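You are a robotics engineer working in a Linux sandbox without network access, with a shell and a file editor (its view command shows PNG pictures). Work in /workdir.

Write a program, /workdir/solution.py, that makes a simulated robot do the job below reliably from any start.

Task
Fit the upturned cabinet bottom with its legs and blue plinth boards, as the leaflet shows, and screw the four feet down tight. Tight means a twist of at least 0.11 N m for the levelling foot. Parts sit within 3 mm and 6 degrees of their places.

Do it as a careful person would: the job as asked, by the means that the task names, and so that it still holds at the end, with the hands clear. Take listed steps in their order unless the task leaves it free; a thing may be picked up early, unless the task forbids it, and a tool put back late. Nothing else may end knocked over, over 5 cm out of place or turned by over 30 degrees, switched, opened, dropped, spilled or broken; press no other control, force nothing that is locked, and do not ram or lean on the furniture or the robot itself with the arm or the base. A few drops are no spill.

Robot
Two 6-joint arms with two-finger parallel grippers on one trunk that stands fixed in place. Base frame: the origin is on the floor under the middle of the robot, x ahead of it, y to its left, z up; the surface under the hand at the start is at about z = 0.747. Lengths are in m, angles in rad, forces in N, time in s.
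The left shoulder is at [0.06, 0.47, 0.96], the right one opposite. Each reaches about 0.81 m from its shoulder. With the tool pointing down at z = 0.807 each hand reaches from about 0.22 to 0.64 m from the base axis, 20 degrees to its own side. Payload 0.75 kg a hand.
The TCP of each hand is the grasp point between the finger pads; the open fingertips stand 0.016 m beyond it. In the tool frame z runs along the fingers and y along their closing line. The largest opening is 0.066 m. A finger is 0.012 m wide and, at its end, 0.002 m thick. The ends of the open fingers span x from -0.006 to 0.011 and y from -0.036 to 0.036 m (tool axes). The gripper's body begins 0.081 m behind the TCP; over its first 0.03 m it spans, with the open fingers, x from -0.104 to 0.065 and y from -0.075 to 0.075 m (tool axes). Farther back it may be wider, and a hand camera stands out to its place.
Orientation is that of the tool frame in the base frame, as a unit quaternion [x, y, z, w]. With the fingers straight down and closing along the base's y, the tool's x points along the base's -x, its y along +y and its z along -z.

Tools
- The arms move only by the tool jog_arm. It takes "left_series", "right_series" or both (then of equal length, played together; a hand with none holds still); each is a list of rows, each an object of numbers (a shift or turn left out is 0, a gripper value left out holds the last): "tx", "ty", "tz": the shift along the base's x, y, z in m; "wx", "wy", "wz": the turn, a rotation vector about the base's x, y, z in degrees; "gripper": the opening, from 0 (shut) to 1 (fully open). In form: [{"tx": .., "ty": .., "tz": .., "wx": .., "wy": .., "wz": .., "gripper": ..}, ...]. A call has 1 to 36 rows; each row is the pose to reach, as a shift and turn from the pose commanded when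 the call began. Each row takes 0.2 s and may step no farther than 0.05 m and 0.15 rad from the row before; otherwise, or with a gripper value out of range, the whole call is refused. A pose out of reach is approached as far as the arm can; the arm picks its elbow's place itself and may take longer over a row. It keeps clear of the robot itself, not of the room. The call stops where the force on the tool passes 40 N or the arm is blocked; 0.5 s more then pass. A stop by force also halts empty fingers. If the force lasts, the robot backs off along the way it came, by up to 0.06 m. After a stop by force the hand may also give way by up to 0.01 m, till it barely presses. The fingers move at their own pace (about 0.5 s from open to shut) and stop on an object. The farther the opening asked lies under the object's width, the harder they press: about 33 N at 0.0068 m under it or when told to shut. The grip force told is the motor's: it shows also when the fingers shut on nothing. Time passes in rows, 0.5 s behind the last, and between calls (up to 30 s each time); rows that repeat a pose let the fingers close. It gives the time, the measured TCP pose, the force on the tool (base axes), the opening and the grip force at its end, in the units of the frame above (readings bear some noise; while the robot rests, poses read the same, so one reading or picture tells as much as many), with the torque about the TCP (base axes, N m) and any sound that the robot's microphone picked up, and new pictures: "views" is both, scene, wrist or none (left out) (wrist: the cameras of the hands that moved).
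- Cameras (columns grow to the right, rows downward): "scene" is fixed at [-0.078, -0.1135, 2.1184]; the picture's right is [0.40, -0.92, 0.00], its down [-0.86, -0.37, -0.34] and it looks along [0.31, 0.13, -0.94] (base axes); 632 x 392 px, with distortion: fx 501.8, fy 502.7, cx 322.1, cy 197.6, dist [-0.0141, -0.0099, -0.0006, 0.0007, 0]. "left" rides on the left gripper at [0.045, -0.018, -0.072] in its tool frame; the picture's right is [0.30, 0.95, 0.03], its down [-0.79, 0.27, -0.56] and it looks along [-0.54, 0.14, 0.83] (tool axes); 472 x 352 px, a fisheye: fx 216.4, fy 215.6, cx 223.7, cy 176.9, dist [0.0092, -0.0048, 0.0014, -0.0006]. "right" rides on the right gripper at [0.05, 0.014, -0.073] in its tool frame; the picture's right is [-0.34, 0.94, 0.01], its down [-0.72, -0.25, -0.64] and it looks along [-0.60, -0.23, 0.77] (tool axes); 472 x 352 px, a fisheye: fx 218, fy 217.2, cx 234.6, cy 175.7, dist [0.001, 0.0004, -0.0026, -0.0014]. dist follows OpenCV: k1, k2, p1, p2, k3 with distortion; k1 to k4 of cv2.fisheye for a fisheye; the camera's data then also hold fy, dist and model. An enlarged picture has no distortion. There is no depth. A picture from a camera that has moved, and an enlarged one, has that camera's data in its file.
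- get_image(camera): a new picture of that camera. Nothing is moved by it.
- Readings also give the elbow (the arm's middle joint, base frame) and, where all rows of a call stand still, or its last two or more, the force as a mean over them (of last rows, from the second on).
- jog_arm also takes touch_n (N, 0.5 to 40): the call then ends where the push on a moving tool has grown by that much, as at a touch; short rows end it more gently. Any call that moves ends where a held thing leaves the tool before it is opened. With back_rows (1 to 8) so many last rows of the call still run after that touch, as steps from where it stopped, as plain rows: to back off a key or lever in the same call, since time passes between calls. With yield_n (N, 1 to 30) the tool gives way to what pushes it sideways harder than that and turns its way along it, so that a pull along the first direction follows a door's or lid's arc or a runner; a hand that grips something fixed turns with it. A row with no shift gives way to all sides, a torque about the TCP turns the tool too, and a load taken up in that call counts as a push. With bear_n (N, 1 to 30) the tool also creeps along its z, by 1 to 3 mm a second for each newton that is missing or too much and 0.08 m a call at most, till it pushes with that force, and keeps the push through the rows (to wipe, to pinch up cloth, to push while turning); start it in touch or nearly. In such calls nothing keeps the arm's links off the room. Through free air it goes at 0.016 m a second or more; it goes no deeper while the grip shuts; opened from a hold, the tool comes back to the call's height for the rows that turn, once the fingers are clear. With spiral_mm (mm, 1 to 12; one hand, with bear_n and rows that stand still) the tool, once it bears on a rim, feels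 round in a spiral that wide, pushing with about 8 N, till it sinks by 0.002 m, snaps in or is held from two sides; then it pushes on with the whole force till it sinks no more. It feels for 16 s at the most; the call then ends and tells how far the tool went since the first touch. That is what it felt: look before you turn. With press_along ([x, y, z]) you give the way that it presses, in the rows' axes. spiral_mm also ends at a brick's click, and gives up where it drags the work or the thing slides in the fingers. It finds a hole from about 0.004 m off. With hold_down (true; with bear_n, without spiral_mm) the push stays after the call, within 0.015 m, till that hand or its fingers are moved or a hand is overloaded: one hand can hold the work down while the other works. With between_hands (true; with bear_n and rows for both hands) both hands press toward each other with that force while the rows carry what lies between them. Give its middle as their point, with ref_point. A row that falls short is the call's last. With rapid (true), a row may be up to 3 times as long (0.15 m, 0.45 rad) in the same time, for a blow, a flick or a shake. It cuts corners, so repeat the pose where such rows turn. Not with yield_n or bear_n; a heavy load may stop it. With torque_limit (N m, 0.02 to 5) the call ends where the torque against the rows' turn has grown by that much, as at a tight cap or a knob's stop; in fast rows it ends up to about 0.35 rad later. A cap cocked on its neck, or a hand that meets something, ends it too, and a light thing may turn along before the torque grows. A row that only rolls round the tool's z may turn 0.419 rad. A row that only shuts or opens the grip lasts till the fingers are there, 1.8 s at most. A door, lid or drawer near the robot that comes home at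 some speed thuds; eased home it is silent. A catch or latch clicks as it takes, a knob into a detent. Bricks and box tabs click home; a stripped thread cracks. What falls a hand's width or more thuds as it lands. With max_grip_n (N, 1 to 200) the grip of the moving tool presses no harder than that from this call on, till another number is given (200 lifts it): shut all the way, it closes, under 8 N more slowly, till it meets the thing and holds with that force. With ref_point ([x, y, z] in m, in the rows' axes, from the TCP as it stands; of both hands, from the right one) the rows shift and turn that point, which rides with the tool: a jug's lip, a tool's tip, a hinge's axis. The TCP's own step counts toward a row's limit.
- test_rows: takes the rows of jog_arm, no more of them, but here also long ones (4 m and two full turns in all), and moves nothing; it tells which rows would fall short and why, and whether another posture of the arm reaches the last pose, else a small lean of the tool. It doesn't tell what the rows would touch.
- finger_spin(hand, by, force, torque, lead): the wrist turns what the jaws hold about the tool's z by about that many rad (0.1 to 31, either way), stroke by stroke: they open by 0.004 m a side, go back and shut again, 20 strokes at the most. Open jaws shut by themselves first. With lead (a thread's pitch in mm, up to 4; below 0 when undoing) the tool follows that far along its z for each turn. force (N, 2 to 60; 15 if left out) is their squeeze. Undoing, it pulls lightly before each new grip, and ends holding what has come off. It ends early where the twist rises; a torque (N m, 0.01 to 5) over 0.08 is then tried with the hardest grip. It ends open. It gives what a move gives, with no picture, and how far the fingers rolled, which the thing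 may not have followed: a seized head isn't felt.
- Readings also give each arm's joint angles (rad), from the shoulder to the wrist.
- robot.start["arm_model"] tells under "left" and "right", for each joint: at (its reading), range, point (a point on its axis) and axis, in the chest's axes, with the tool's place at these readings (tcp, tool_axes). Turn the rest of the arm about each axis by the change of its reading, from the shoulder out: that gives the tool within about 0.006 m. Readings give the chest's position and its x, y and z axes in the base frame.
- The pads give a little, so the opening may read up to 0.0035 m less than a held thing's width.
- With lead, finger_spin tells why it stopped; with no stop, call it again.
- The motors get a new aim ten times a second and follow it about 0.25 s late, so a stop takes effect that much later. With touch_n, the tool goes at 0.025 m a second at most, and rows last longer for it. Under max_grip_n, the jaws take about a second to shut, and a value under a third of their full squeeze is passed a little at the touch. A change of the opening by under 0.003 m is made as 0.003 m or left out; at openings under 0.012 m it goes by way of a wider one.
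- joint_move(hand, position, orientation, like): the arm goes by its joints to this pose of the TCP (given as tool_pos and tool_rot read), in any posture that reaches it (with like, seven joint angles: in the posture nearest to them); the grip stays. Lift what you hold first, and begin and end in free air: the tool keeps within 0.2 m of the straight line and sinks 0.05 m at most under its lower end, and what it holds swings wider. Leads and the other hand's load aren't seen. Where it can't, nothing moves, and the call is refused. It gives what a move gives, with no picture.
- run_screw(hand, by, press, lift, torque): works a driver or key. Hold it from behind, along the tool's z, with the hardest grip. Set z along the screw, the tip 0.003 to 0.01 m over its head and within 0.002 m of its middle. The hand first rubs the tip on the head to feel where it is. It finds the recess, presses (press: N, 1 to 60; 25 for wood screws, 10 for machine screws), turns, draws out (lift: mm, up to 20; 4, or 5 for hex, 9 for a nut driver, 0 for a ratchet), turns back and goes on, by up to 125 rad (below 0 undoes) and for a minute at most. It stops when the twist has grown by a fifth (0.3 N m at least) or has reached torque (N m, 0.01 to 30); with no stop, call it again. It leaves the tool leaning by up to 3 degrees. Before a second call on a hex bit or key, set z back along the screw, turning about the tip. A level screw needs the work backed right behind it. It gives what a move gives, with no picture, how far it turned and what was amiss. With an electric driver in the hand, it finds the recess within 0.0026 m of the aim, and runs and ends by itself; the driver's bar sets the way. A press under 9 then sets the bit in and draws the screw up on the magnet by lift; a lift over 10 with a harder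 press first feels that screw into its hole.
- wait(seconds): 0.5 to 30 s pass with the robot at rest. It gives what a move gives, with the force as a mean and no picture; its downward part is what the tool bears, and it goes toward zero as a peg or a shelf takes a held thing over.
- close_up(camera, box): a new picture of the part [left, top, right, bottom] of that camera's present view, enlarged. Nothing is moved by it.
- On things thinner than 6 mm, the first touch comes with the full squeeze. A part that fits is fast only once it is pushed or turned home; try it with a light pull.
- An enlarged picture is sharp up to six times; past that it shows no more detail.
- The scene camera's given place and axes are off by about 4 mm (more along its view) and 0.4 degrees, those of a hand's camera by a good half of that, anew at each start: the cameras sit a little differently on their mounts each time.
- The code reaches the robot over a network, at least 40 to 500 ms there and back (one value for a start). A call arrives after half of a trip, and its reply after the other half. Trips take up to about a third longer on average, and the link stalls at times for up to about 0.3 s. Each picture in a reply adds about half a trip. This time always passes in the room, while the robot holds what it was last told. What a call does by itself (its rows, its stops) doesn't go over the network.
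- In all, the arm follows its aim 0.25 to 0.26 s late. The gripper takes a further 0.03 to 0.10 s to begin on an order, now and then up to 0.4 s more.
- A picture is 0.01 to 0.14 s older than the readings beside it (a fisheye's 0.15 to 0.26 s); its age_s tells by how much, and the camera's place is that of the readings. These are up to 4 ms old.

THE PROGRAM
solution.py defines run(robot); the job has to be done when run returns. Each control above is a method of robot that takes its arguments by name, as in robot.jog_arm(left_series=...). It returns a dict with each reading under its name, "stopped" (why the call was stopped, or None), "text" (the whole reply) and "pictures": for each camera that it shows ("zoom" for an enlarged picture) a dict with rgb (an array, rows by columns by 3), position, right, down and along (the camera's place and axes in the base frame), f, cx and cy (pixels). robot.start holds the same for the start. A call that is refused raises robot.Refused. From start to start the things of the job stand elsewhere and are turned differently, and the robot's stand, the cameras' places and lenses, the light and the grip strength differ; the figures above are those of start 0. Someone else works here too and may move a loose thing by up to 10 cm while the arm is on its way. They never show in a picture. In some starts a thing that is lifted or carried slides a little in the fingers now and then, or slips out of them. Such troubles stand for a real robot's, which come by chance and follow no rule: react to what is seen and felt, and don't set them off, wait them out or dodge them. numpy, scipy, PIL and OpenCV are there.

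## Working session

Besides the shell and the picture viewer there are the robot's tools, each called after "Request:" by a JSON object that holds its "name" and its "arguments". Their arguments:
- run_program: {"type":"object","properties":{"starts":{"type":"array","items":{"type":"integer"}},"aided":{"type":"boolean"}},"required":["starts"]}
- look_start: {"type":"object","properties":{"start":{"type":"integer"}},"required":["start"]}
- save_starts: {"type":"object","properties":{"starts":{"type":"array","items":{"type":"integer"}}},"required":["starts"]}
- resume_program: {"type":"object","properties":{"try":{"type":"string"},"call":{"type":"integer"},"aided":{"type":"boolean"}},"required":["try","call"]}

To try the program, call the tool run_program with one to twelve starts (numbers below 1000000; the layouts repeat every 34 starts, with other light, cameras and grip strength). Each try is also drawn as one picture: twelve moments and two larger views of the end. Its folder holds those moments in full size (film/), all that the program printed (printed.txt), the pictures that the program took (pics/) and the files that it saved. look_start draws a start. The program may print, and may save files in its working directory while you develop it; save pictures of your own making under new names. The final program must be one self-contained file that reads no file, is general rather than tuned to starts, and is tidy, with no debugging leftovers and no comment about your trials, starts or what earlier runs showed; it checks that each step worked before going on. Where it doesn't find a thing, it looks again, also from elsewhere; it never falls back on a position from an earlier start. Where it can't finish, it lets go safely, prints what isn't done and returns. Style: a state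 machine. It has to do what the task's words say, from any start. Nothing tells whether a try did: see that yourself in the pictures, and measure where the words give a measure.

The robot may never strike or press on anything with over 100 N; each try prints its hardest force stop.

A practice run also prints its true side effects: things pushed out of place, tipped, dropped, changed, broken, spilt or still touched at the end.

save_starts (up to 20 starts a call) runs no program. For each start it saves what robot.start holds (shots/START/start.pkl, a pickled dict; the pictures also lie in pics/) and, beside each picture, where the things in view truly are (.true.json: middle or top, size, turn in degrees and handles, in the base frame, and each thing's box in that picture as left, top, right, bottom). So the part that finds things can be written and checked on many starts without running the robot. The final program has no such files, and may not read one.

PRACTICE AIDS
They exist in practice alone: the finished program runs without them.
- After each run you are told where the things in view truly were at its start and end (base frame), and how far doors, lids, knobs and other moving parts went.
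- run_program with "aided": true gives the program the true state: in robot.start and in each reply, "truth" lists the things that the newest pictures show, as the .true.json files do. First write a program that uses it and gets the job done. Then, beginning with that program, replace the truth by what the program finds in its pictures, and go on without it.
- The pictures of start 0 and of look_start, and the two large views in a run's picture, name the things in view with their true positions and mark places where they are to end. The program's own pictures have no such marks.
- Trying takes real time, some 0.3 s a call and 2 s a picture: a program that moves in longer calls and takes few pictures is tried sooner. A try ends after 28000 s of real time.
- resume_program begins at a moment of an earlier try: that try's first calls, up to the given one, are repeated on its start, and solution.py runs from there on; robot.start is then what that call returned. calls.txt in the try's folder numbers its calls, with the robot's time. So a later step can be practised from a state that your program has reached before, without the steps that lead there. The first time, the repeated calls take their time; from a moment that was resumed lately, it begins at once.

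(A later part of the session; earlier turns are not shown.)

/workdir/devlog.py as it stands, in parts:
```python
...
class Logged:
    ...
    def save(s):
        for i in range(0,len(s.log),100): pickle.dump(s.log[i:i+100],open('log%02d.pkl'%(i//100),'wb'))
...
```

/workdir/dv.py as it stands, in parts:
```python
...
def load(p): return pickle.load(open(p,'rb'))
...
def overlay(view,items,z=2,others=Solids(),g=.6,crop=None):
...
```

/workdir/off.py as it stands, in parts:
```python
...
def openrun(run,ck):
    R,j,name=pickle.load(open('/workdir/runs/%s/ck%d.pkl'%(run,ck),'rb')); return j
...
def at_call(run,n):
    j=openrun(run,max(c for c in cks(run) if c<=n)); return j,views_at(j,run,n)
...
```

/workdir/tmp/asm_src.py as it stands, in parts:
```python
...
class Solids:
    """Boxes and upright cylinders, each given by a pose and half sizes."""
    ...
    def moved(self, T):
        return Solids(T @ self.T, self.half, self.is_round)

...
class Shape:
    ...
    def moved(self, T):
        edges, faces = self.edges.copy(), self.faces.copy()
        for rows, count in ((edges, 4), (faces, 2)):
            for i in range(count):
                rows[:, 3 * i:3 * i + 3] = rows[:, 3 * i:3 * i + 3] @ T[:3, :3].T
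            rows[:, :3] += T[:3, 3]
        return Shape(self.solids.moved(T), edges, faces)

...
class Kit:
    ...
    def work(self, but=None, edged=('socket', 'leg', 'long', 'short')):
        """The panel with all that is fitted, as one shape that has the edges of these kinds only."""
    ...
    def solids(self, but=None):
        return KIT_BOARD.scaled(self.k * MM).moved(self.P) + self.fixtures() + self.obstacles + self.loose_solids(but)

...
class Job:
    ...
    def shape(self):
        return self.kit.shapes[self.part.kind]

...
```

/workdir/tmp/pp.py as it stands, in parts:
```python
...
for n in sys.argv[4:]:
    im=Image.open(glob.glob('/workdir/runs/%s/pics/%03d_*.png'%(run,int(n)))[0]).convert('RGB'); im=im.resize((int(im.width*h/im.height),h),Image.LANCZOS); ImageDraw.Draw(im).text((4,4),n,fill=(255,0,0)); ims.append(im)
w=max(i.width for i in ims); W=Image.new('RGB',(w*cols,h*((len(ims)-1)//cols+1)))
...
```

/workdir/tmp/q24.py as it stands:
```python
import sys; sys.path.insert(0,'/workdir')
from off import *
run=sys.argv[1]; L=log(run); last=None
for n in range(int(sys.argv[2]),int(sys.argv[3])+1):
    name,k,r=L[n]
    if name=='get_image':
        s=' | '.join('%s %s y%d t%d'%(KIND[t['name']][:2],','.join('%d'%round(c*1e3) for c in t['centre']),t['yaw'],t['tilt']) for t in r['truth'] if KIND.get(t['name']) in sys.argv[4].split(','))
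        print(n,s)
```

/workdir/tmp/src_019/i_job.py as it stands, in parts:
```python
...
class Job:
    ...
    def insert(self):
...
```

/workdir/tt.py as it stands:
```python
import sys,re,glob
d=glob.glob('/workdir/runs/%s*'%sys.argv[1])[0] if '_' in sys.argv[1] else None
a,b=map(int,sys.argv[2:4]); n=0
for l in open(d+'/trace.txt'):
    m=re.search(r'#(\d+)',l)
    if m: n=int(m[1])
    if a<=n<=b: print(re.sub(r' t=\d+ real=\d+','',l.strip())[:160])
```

View /workdir/tmp/m.png

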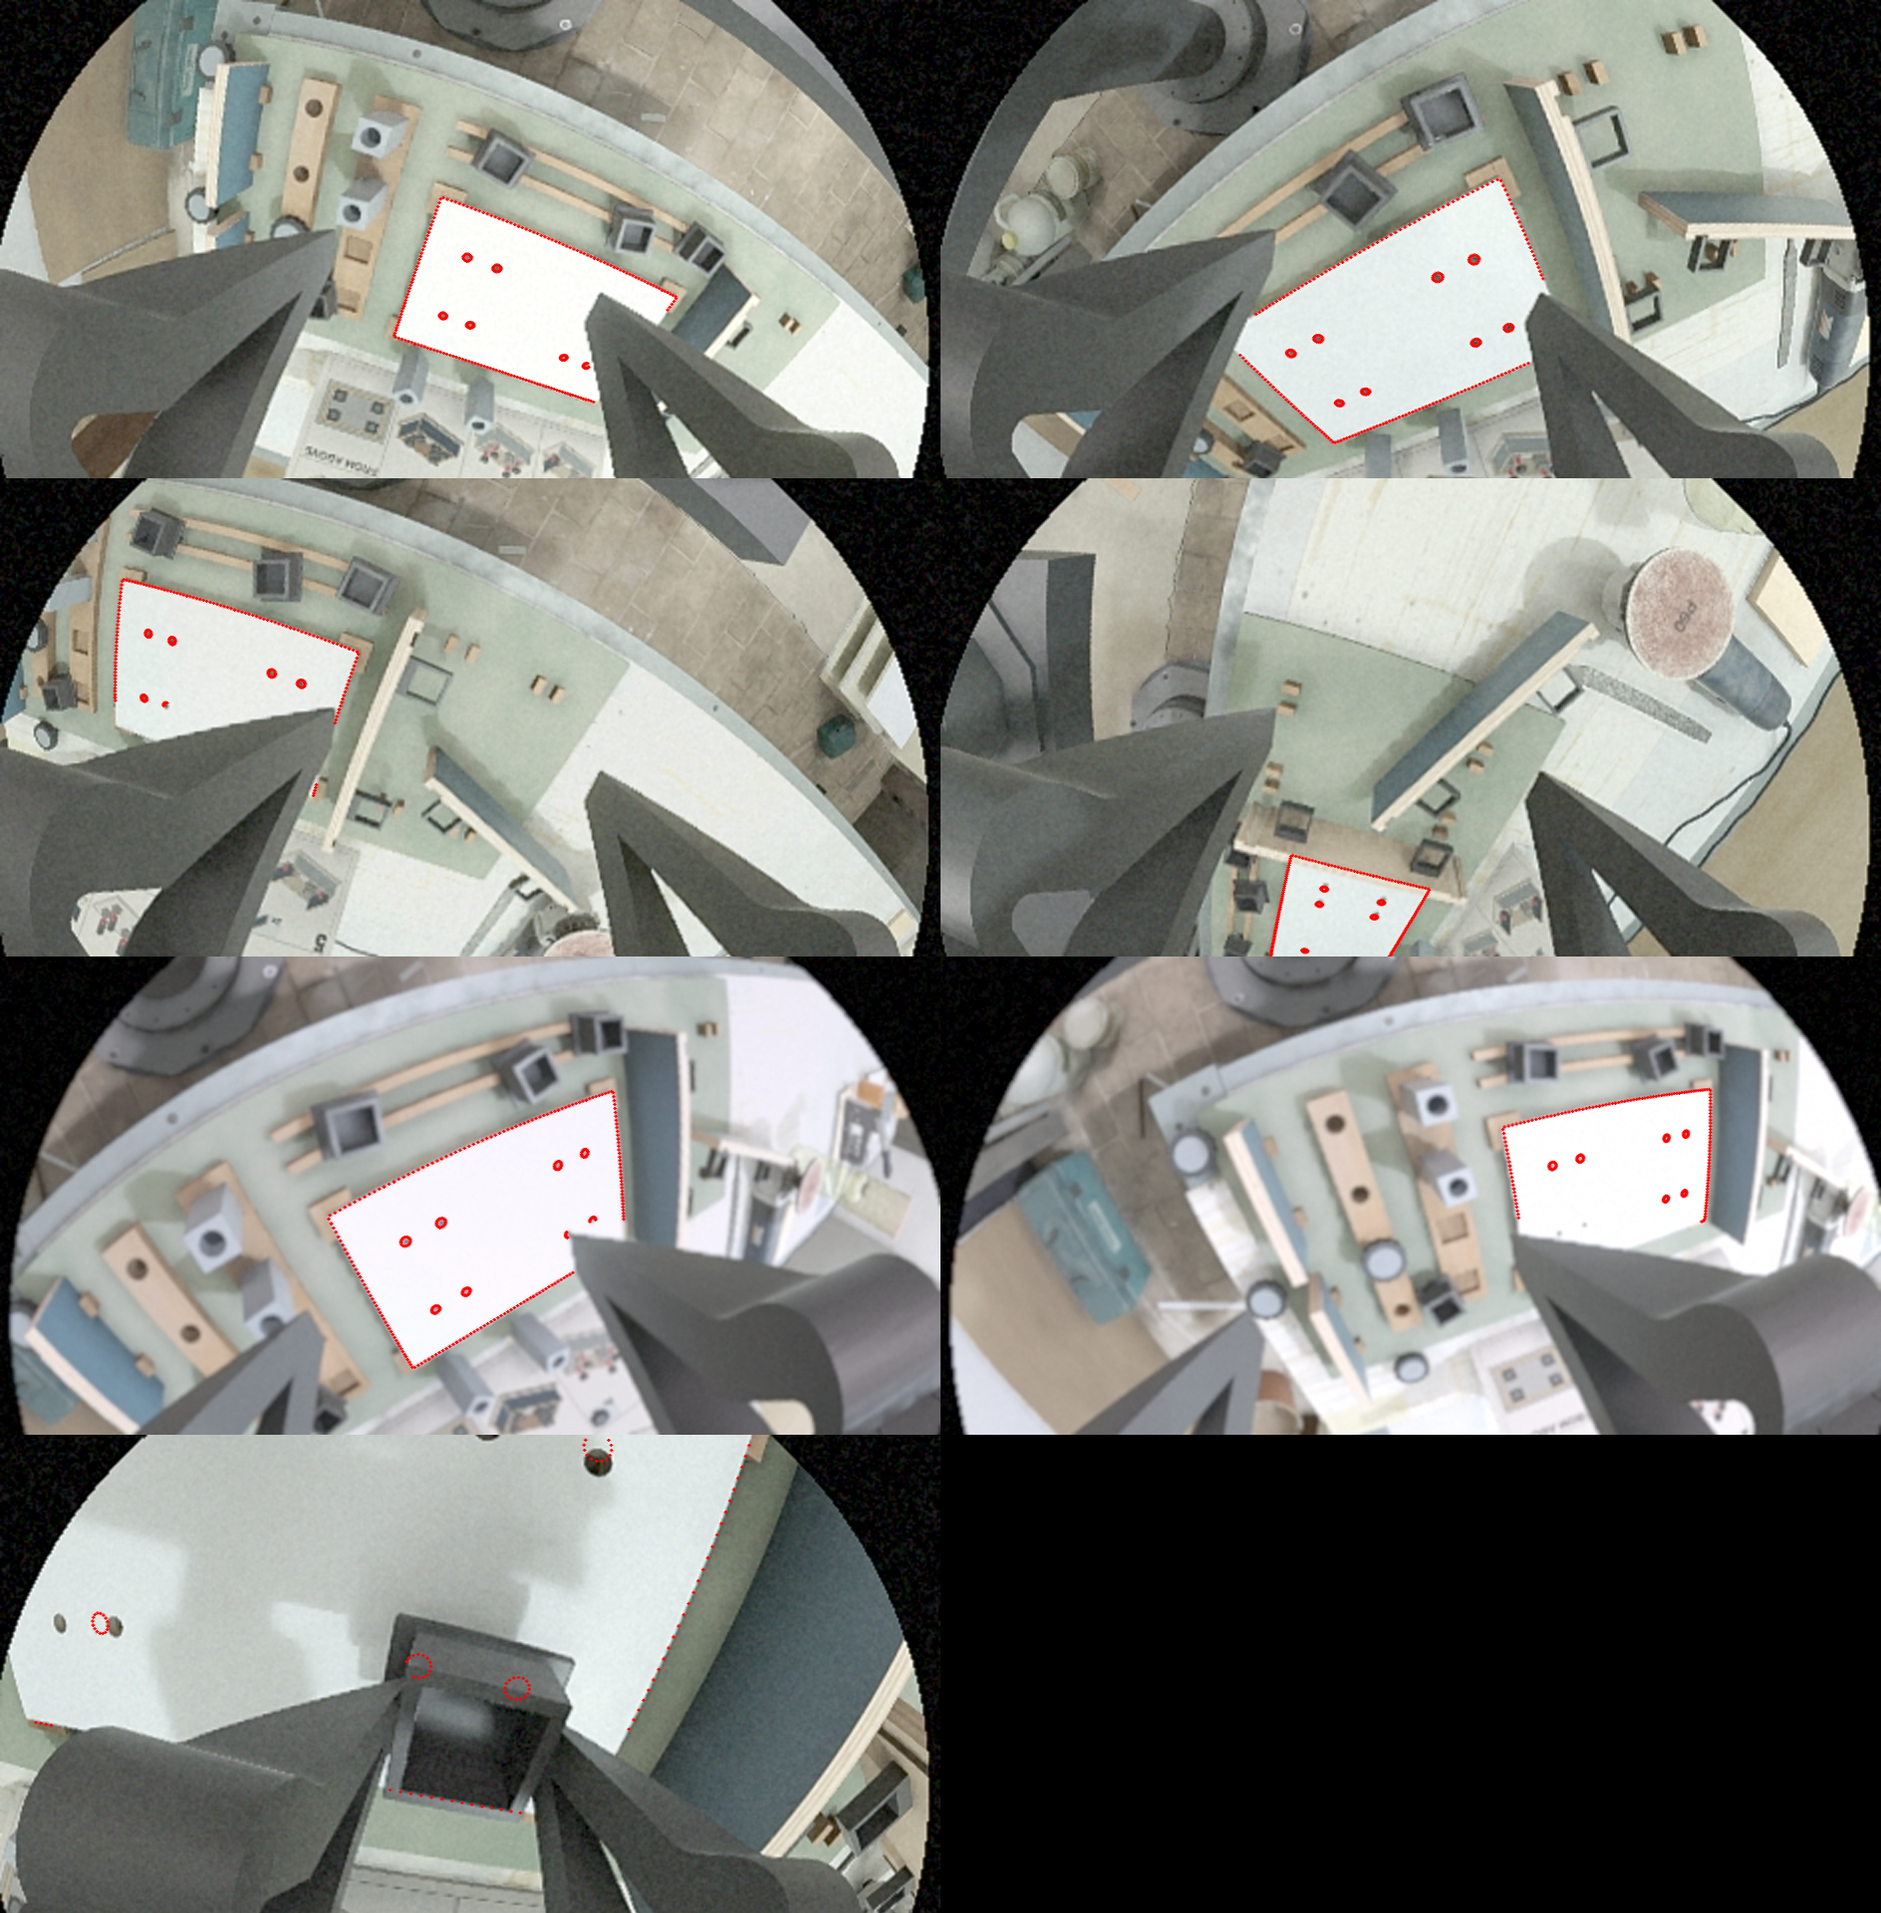

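```bash
cd /workdir; python tt.py 041_start66 4 64 | grep -v "see socket\|opening" | cut -c1-110 | head -42; python tt.py 041_start23 56 125 | grep -v "see socket\|opening" | cut -c1-130; ls runs/041_start66 | grep -v jpg | tr '\n' ' '
```

```text
see work 0.90 174 [0.0 2.1 0.9 -0.1 0.0 -0.0] #4
gauge right True [0.3 -0.3 -1.1 0.1 -0.0 0.0]
SEEK_PANEL #4
see panel 0.28 352 [4.1 -0.3 2.3 0.3 0.5 -0.2] #8
see panel 0.95 333 [-4.3 -2.7 9.2 -1.0 0.4 -1.5] #8
SURVEY #8
see panel 0.94 298 [-2.0 7.6 -1.7 0.4 0.5 0.1] #10
see panel 0.96 206 [0.3 1.5 -0.1 0.1 -0.0 -0.0] #12
see panel 0.77 352 [-1.4 1.6 -0.8 0.0 0.0 -0.1] #14
see panel 0.95 332 [4.1 -25.0 -13.4 -2.4 1.8 -2.2] #18
see panel 0.96 218 [1.6 -2.6 -0.5 -0.2 -0.1 -0.2] #20
see panel 0.87 352 [0.8 -1.2 -0.6 -0.1 -0.0 -0.1] #22
see work 0.26 358 [-0.2 -2.6 0.0 -0.0 0.0 0.0] #22
see work 0.35 305 [-0.2 -2.6 0.0 -0.0 -0.0 0.0] #22
see work 0.23 299 [0.3 2.9 -0.0 0.0 -0.0 -0.0] #22
see work 0.55 166 [6.5 -2.2 -14.6 0.4 -0.2 0.0] #22
found {'long': 2, 'short': 2, 'leg': 4, 'socket': 4, 'foot': 4} long 7.9 (415,355,793) t0; foot 9.6 (349,-119,
CHOOSE #22
APPROACH #22 far left socket left cost 0.0 final True lean 1/0 at [309.2 285.1 778.7]
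GRASP #27
grip 0.0 -> 32.8 F [0.9 -0.9 6.6] [0.4 0.5 -0.3 -0.3 0.1 1.0]
CARRY #29
see panel 0.50 57 [0.1 0.2 0.3 -0.0 0.0 0.0] #33
see panel 0.66 56 [0.5 0.1 -0.9 0.1 -0.2 0.5] #33
ENTER #33
hover 18.0 [-0.7 0.4 18.3 -0.1 0.1 -0.3] F [0.6 -0.7 1.9] #34
see panel 0.82 47 [-0.4 0.7 0.2 0.0 0.0 -0.1] #36
hover 14.5 [0.0 0.3 15.0 -0.1 -0.2 0.1] F [-0.8 -1.0 2.0] #37
press 8 to 3.0 [0.3 -0.6 9.2 -0.0 -0.0 0.3] F [-1.1 2.2 12.1] load 9.1 #41
BACK_OUT #41
ENTER #43
hover 18.0 [0.4 -1.0 20.5 -0.2 0.3 -0.1] F [0.7 -0.8 1.9] #44
see panel 0.86 44 [-0.1 0.3 0.0 0.0 0.0 -0.1] #46
hover 14.5 [0.9 0.1 14.8 -0.2 -0.2 0.0] F [-1.6 -0.9 1.9] #47
press 9 to 3.0 [-0.6 0.5 9.3 0.2 0.2 0.5] F [-5.9 4.1 12.9] load 9.2 #51
BACK_OUT #51
ENTER #53
hover 18.0 [-1.0 -0.1 20.4 -0.2 0.3 -0.2] F [1.0 -1.0 1.9] #54
see panel 0.79 51 [0.1 -0.1 0.1 0.0 -0.0 -0.0] #56
hover 14.5 [-0.8 -0.5 13.9 -0.1 -0.0 0.1] F [0.0 0.2 2.4] #57
press 10 to 3.0 [0.1 0.0 9.4 -0.0 0.1 0.5] F [-0.1 0.3 13.8] load 10.7 #61
BACK_OUT #61
GRASP #66
grip 0.0 -> 38.4 F [-2.7 -2.4 2.0] [-0.0 -1.2 -2.7 -0.4 0.2 -0.0]
grip 49.4 -> 49.2 F [-0.8 -0.4 1.9]
CHOOSE #70
APPROACH #70 far right socket right cost 0.8 final True lean 22/23 at [324.6 1.4 785.9]
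GRASP #76
grip 0.0 -> 32.4 F [-0.9 -2.0 3.6] [-0.1 0.3 1.0 0.3 -0.3 0.1]
CARRY #78
see work 0.50 222 [-3.3 0.1 -2.8 -0.1 0.1 0.2] #82
see work 0.52 221 [-3.4 0.6 -2.6 -0.3 -0.0 0.1] #82
ENTER #82
hover 17.9 [0.3 1.0 15.4 0.2 0.2 -0.3] F [-3.3 -5.1 1.9] #83
see work 0.63 94 [0.0 -0.2 0.9 -0.0 -0.1 -0.1] #85
hover 14.4 [0.8 0.2 13.7 0.2 -0.1 0.4] F [-3.0 -4.7 1.1] #86
press 8 to 2.9 [1.3 -0.5 11.1 -0.2 -0.2 -0.0] F [3.5 7.0 10.5] load 8.6 #91
BACK_OUT #91
ENTER #93
hover 17.9 [-1.0 0.3 18.2 -0.0 0.3 -0.2] F [-5.8 -8.0 1.0] #94
see work 0.64 99 [-0.3 0.2 0.2 0.0 -0.1 -0.1] #96
hover 14.4 [0.4 0.6 12.9 0.0 -0.1 -0.0] F [2.2 2.2 1.3] #98
press 9 to 2.9 [1.2 -0.2 10.7 -0.1 -0.3 -0.2] F [3.2 5.5 13.0] load 9.5 #103
BACK_OUT #103
ENTER #106
hover 17.9 [1.2 -2.3 23.8 -0.5 -0.3 -0.4] F [1.9 1.4 2.8] #107
see work 0.74 122 [0.7 0.9 1.1 0.1 -0.2 0.0] #109
hover 14.4 [-0.8 -0.2 14.9 0.2 0.1 -0.1] F [-0.3 -0.9 2.2] #110
press 10 to 2.9 [2.2 -0.7 9.7 -0.3 -0.4 0.4] F [-0.3 1.3 11.9] load 10.6 #117
BACK_OUT #117
ENTER #119
hover 17.9 [0.6 -0.2 20.5 -0.1 -0.5 0.0] F [2.2 1.1 2.2] #120
see work 0.76 104 [0.3 0.4 1.1 0.1 -0.1 -0.0] #122
hover 14.4 [-0.9 0.6 12.1 0.5 0.4 -0.2] F [-3.5 -5.3 1.4] #124
asm_src.py calls.txt ck108.pkl ck120.pkl ck137.pkl ck148.pkl ck166.pkl ck179.pkl ck198.pkl ck208.pkl ck22.pkl ck225.pkl ck230.pkl ck240.pkl ck258.pkl ck269.pkl ck289.pkl ck299.pkl ck311.pkl ck33.pkl ck336.pkl ck353.pkl ck371.pkl ck384.pkl ck405.pkl ck418.pkl ck43.pkl ck439.pkl ck454.pkl ck465.pkl ck487.pkl ck500.pkl ck506.pkl ck522.pkl ck53.pkl ck536.pkl ck573.pkl ck579.pkl ck584.pkl ck63.pkl ck75.pkl ck86.pkl ck97.pkl film film.png pics printed.txt solution.py trace.txt 
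```

```bash
cd /workdir; cat > tmp/q53.py <<'E'
import sys; sys.path.insert(0,'/workdir')
from off import *
import json
def pic(run,n):
    f=glob.glob('/workdir/runs/%s/pics/%03d_*.png'%(run,n))[0]
    p=json.load(open(f.replace('png','json'))); p['rgb']=np.array(Image.open(f).convert('RGB')); return p
ims=[]
print(sorted(os.listdir('/workdir/runs/041_start66/pics'))[:70:2])
j=openrun('041_start66',33); v=j.arm.lens
ims.append(overlay(v,[(j.kit.work(),j.kit.P,(255,0,0)),(j.shape,j.arm.carried,(0,255,0))],z=2,others=Solids())[:560])
j,vs=at_call('041_start23',96); j.fix(vs,j.shape.solids.moved(j.arm.carried))
ims.append(overlay(vs[0],[(j.kit.work(),j.kit.P,(255,0,0)),(j.shape,j.arm.carried,(0,255,0))],z=2)[:560])
Image.fromarray(np.hstack(ims)).save('/workdir/tmp/m.png')
E
python tmp/q53.py; python tmp/q24.py 041_start23 80 205 socket | cut -c1-150;  python tt.py 041_start23 78 205 | grep "hover 17"
```

```text
['000_left.json', '000_right.json', '000_scene.json', '002_left.json', '004_right.json', '009_left.json', '012_left.json', '014_left.json', '017_left.json', '023_right.json', '026_right.json', '029_right.json', '034_zoom.json', '036_zoom.json', '043_left.json', '044_zoom.json', '046_left.json', '047_zoom.json', '058_left.json', '059_zoom.json', '069_left.json', '070_zoom.json', '080_left.json', '081_zoom.json', '094_left.json', '095_zoom.json', '106_left.json', '107_zoom.json', '118_left.json', '119_zoom.json', '130_left.json', '131_zoom.json', '146_left.json', '147_zoom.json', '164_zoom.json']
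81 so 510,123,791 y90 t0 | so 319,133,787 y24 t0 | so 512,-27,825 y90 t1 | so 329,-93,787 y-112 t0
84 so 510,123,791 y90 t0 | so 319,133,787 y24 t0 | so 506,-27,804 y90 t1 | so 329,-93,787 y-112 t0
95 so 510,123,791 y90 t0 | so 319,133,787 y24 t0 | so 507,-28,808 y90 t1 | so 329,-93,787 y-112 t0
108 so 510,123,791 y90 t0 | so 319,133,787 y24 t0 | so 510,-26,814 y90 t1 | so 329,-93,787 y-112 t0
121 so 510,123,791 y90 t0 | so 319,133,787 y24 t0 | so 509,-26,811 y90 t1 | so 329,-93,787 y-112 t0
134 so 510,123,791 y90 t0 | so 319,133,787 y24 t0 | so 507,-29,805 y90 t1 | so 329,-93,787 y-112 t0
149 so 510,123,791 y90 t0 | so 319,133,787 y24 t0 | so 508,-27,809 y90 t1 | so 329,-93,787 y-112 t0
165 so 510,123,791 y90 t0 | so 319,133,787 y24 t0 | so 508,-26,807 y90 t2 | so 329,-93,787 y-112 t0
181 so 510,123,791 y90 t0 | so 319,133,787 y24 t0 | so 509,-26,815 y90 t1 | so 329,-93,787 y-112 t0
203 so 510,123,791 y90 t0 | so 319,133,787 y24 t0 | so 511,-26,791 y90 t0 | so 329,-93,787 y-112 t0
hover 17.9 [0.3 1.0 15.4 0.2 0.2 -0.3] F [-3.3 -5.1 1.9] #83
hover 17.9 [-1.0 0.3 18.2 -0.0 0.3 -0.2] F [-5.8 -8.0 1.0] #94
hover 17.9 [1.2 -2.3 23.8 -0.5 -0.3 -0.4] F [1.9 1.4 2.8] #107
hover 17.9 [0.6 -0.2 20.5 -0.1 -0.5 0.0] F [2.2 1.1 2.2] #120
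hover 17.9 [-2.4 1.6 14.2 0.0 0.1 -0.3] F [-6.0 -9.1 0.5] #133
hover 17.9 [-0.3 0.2 17.7 -0.1 0.0 -0.4] F [-2.7 -4.4 1.5] #148
hover 17.9 [0.2 1.1 16.0 0.7 0.3 -0.3] F [-9.1 -11.3 -0.2] #164
hover 17.9 [0.3 -0.7 23.7 -0.1 -0.1 -0.3] F [-1.9 -3.8 2.3] #180
```

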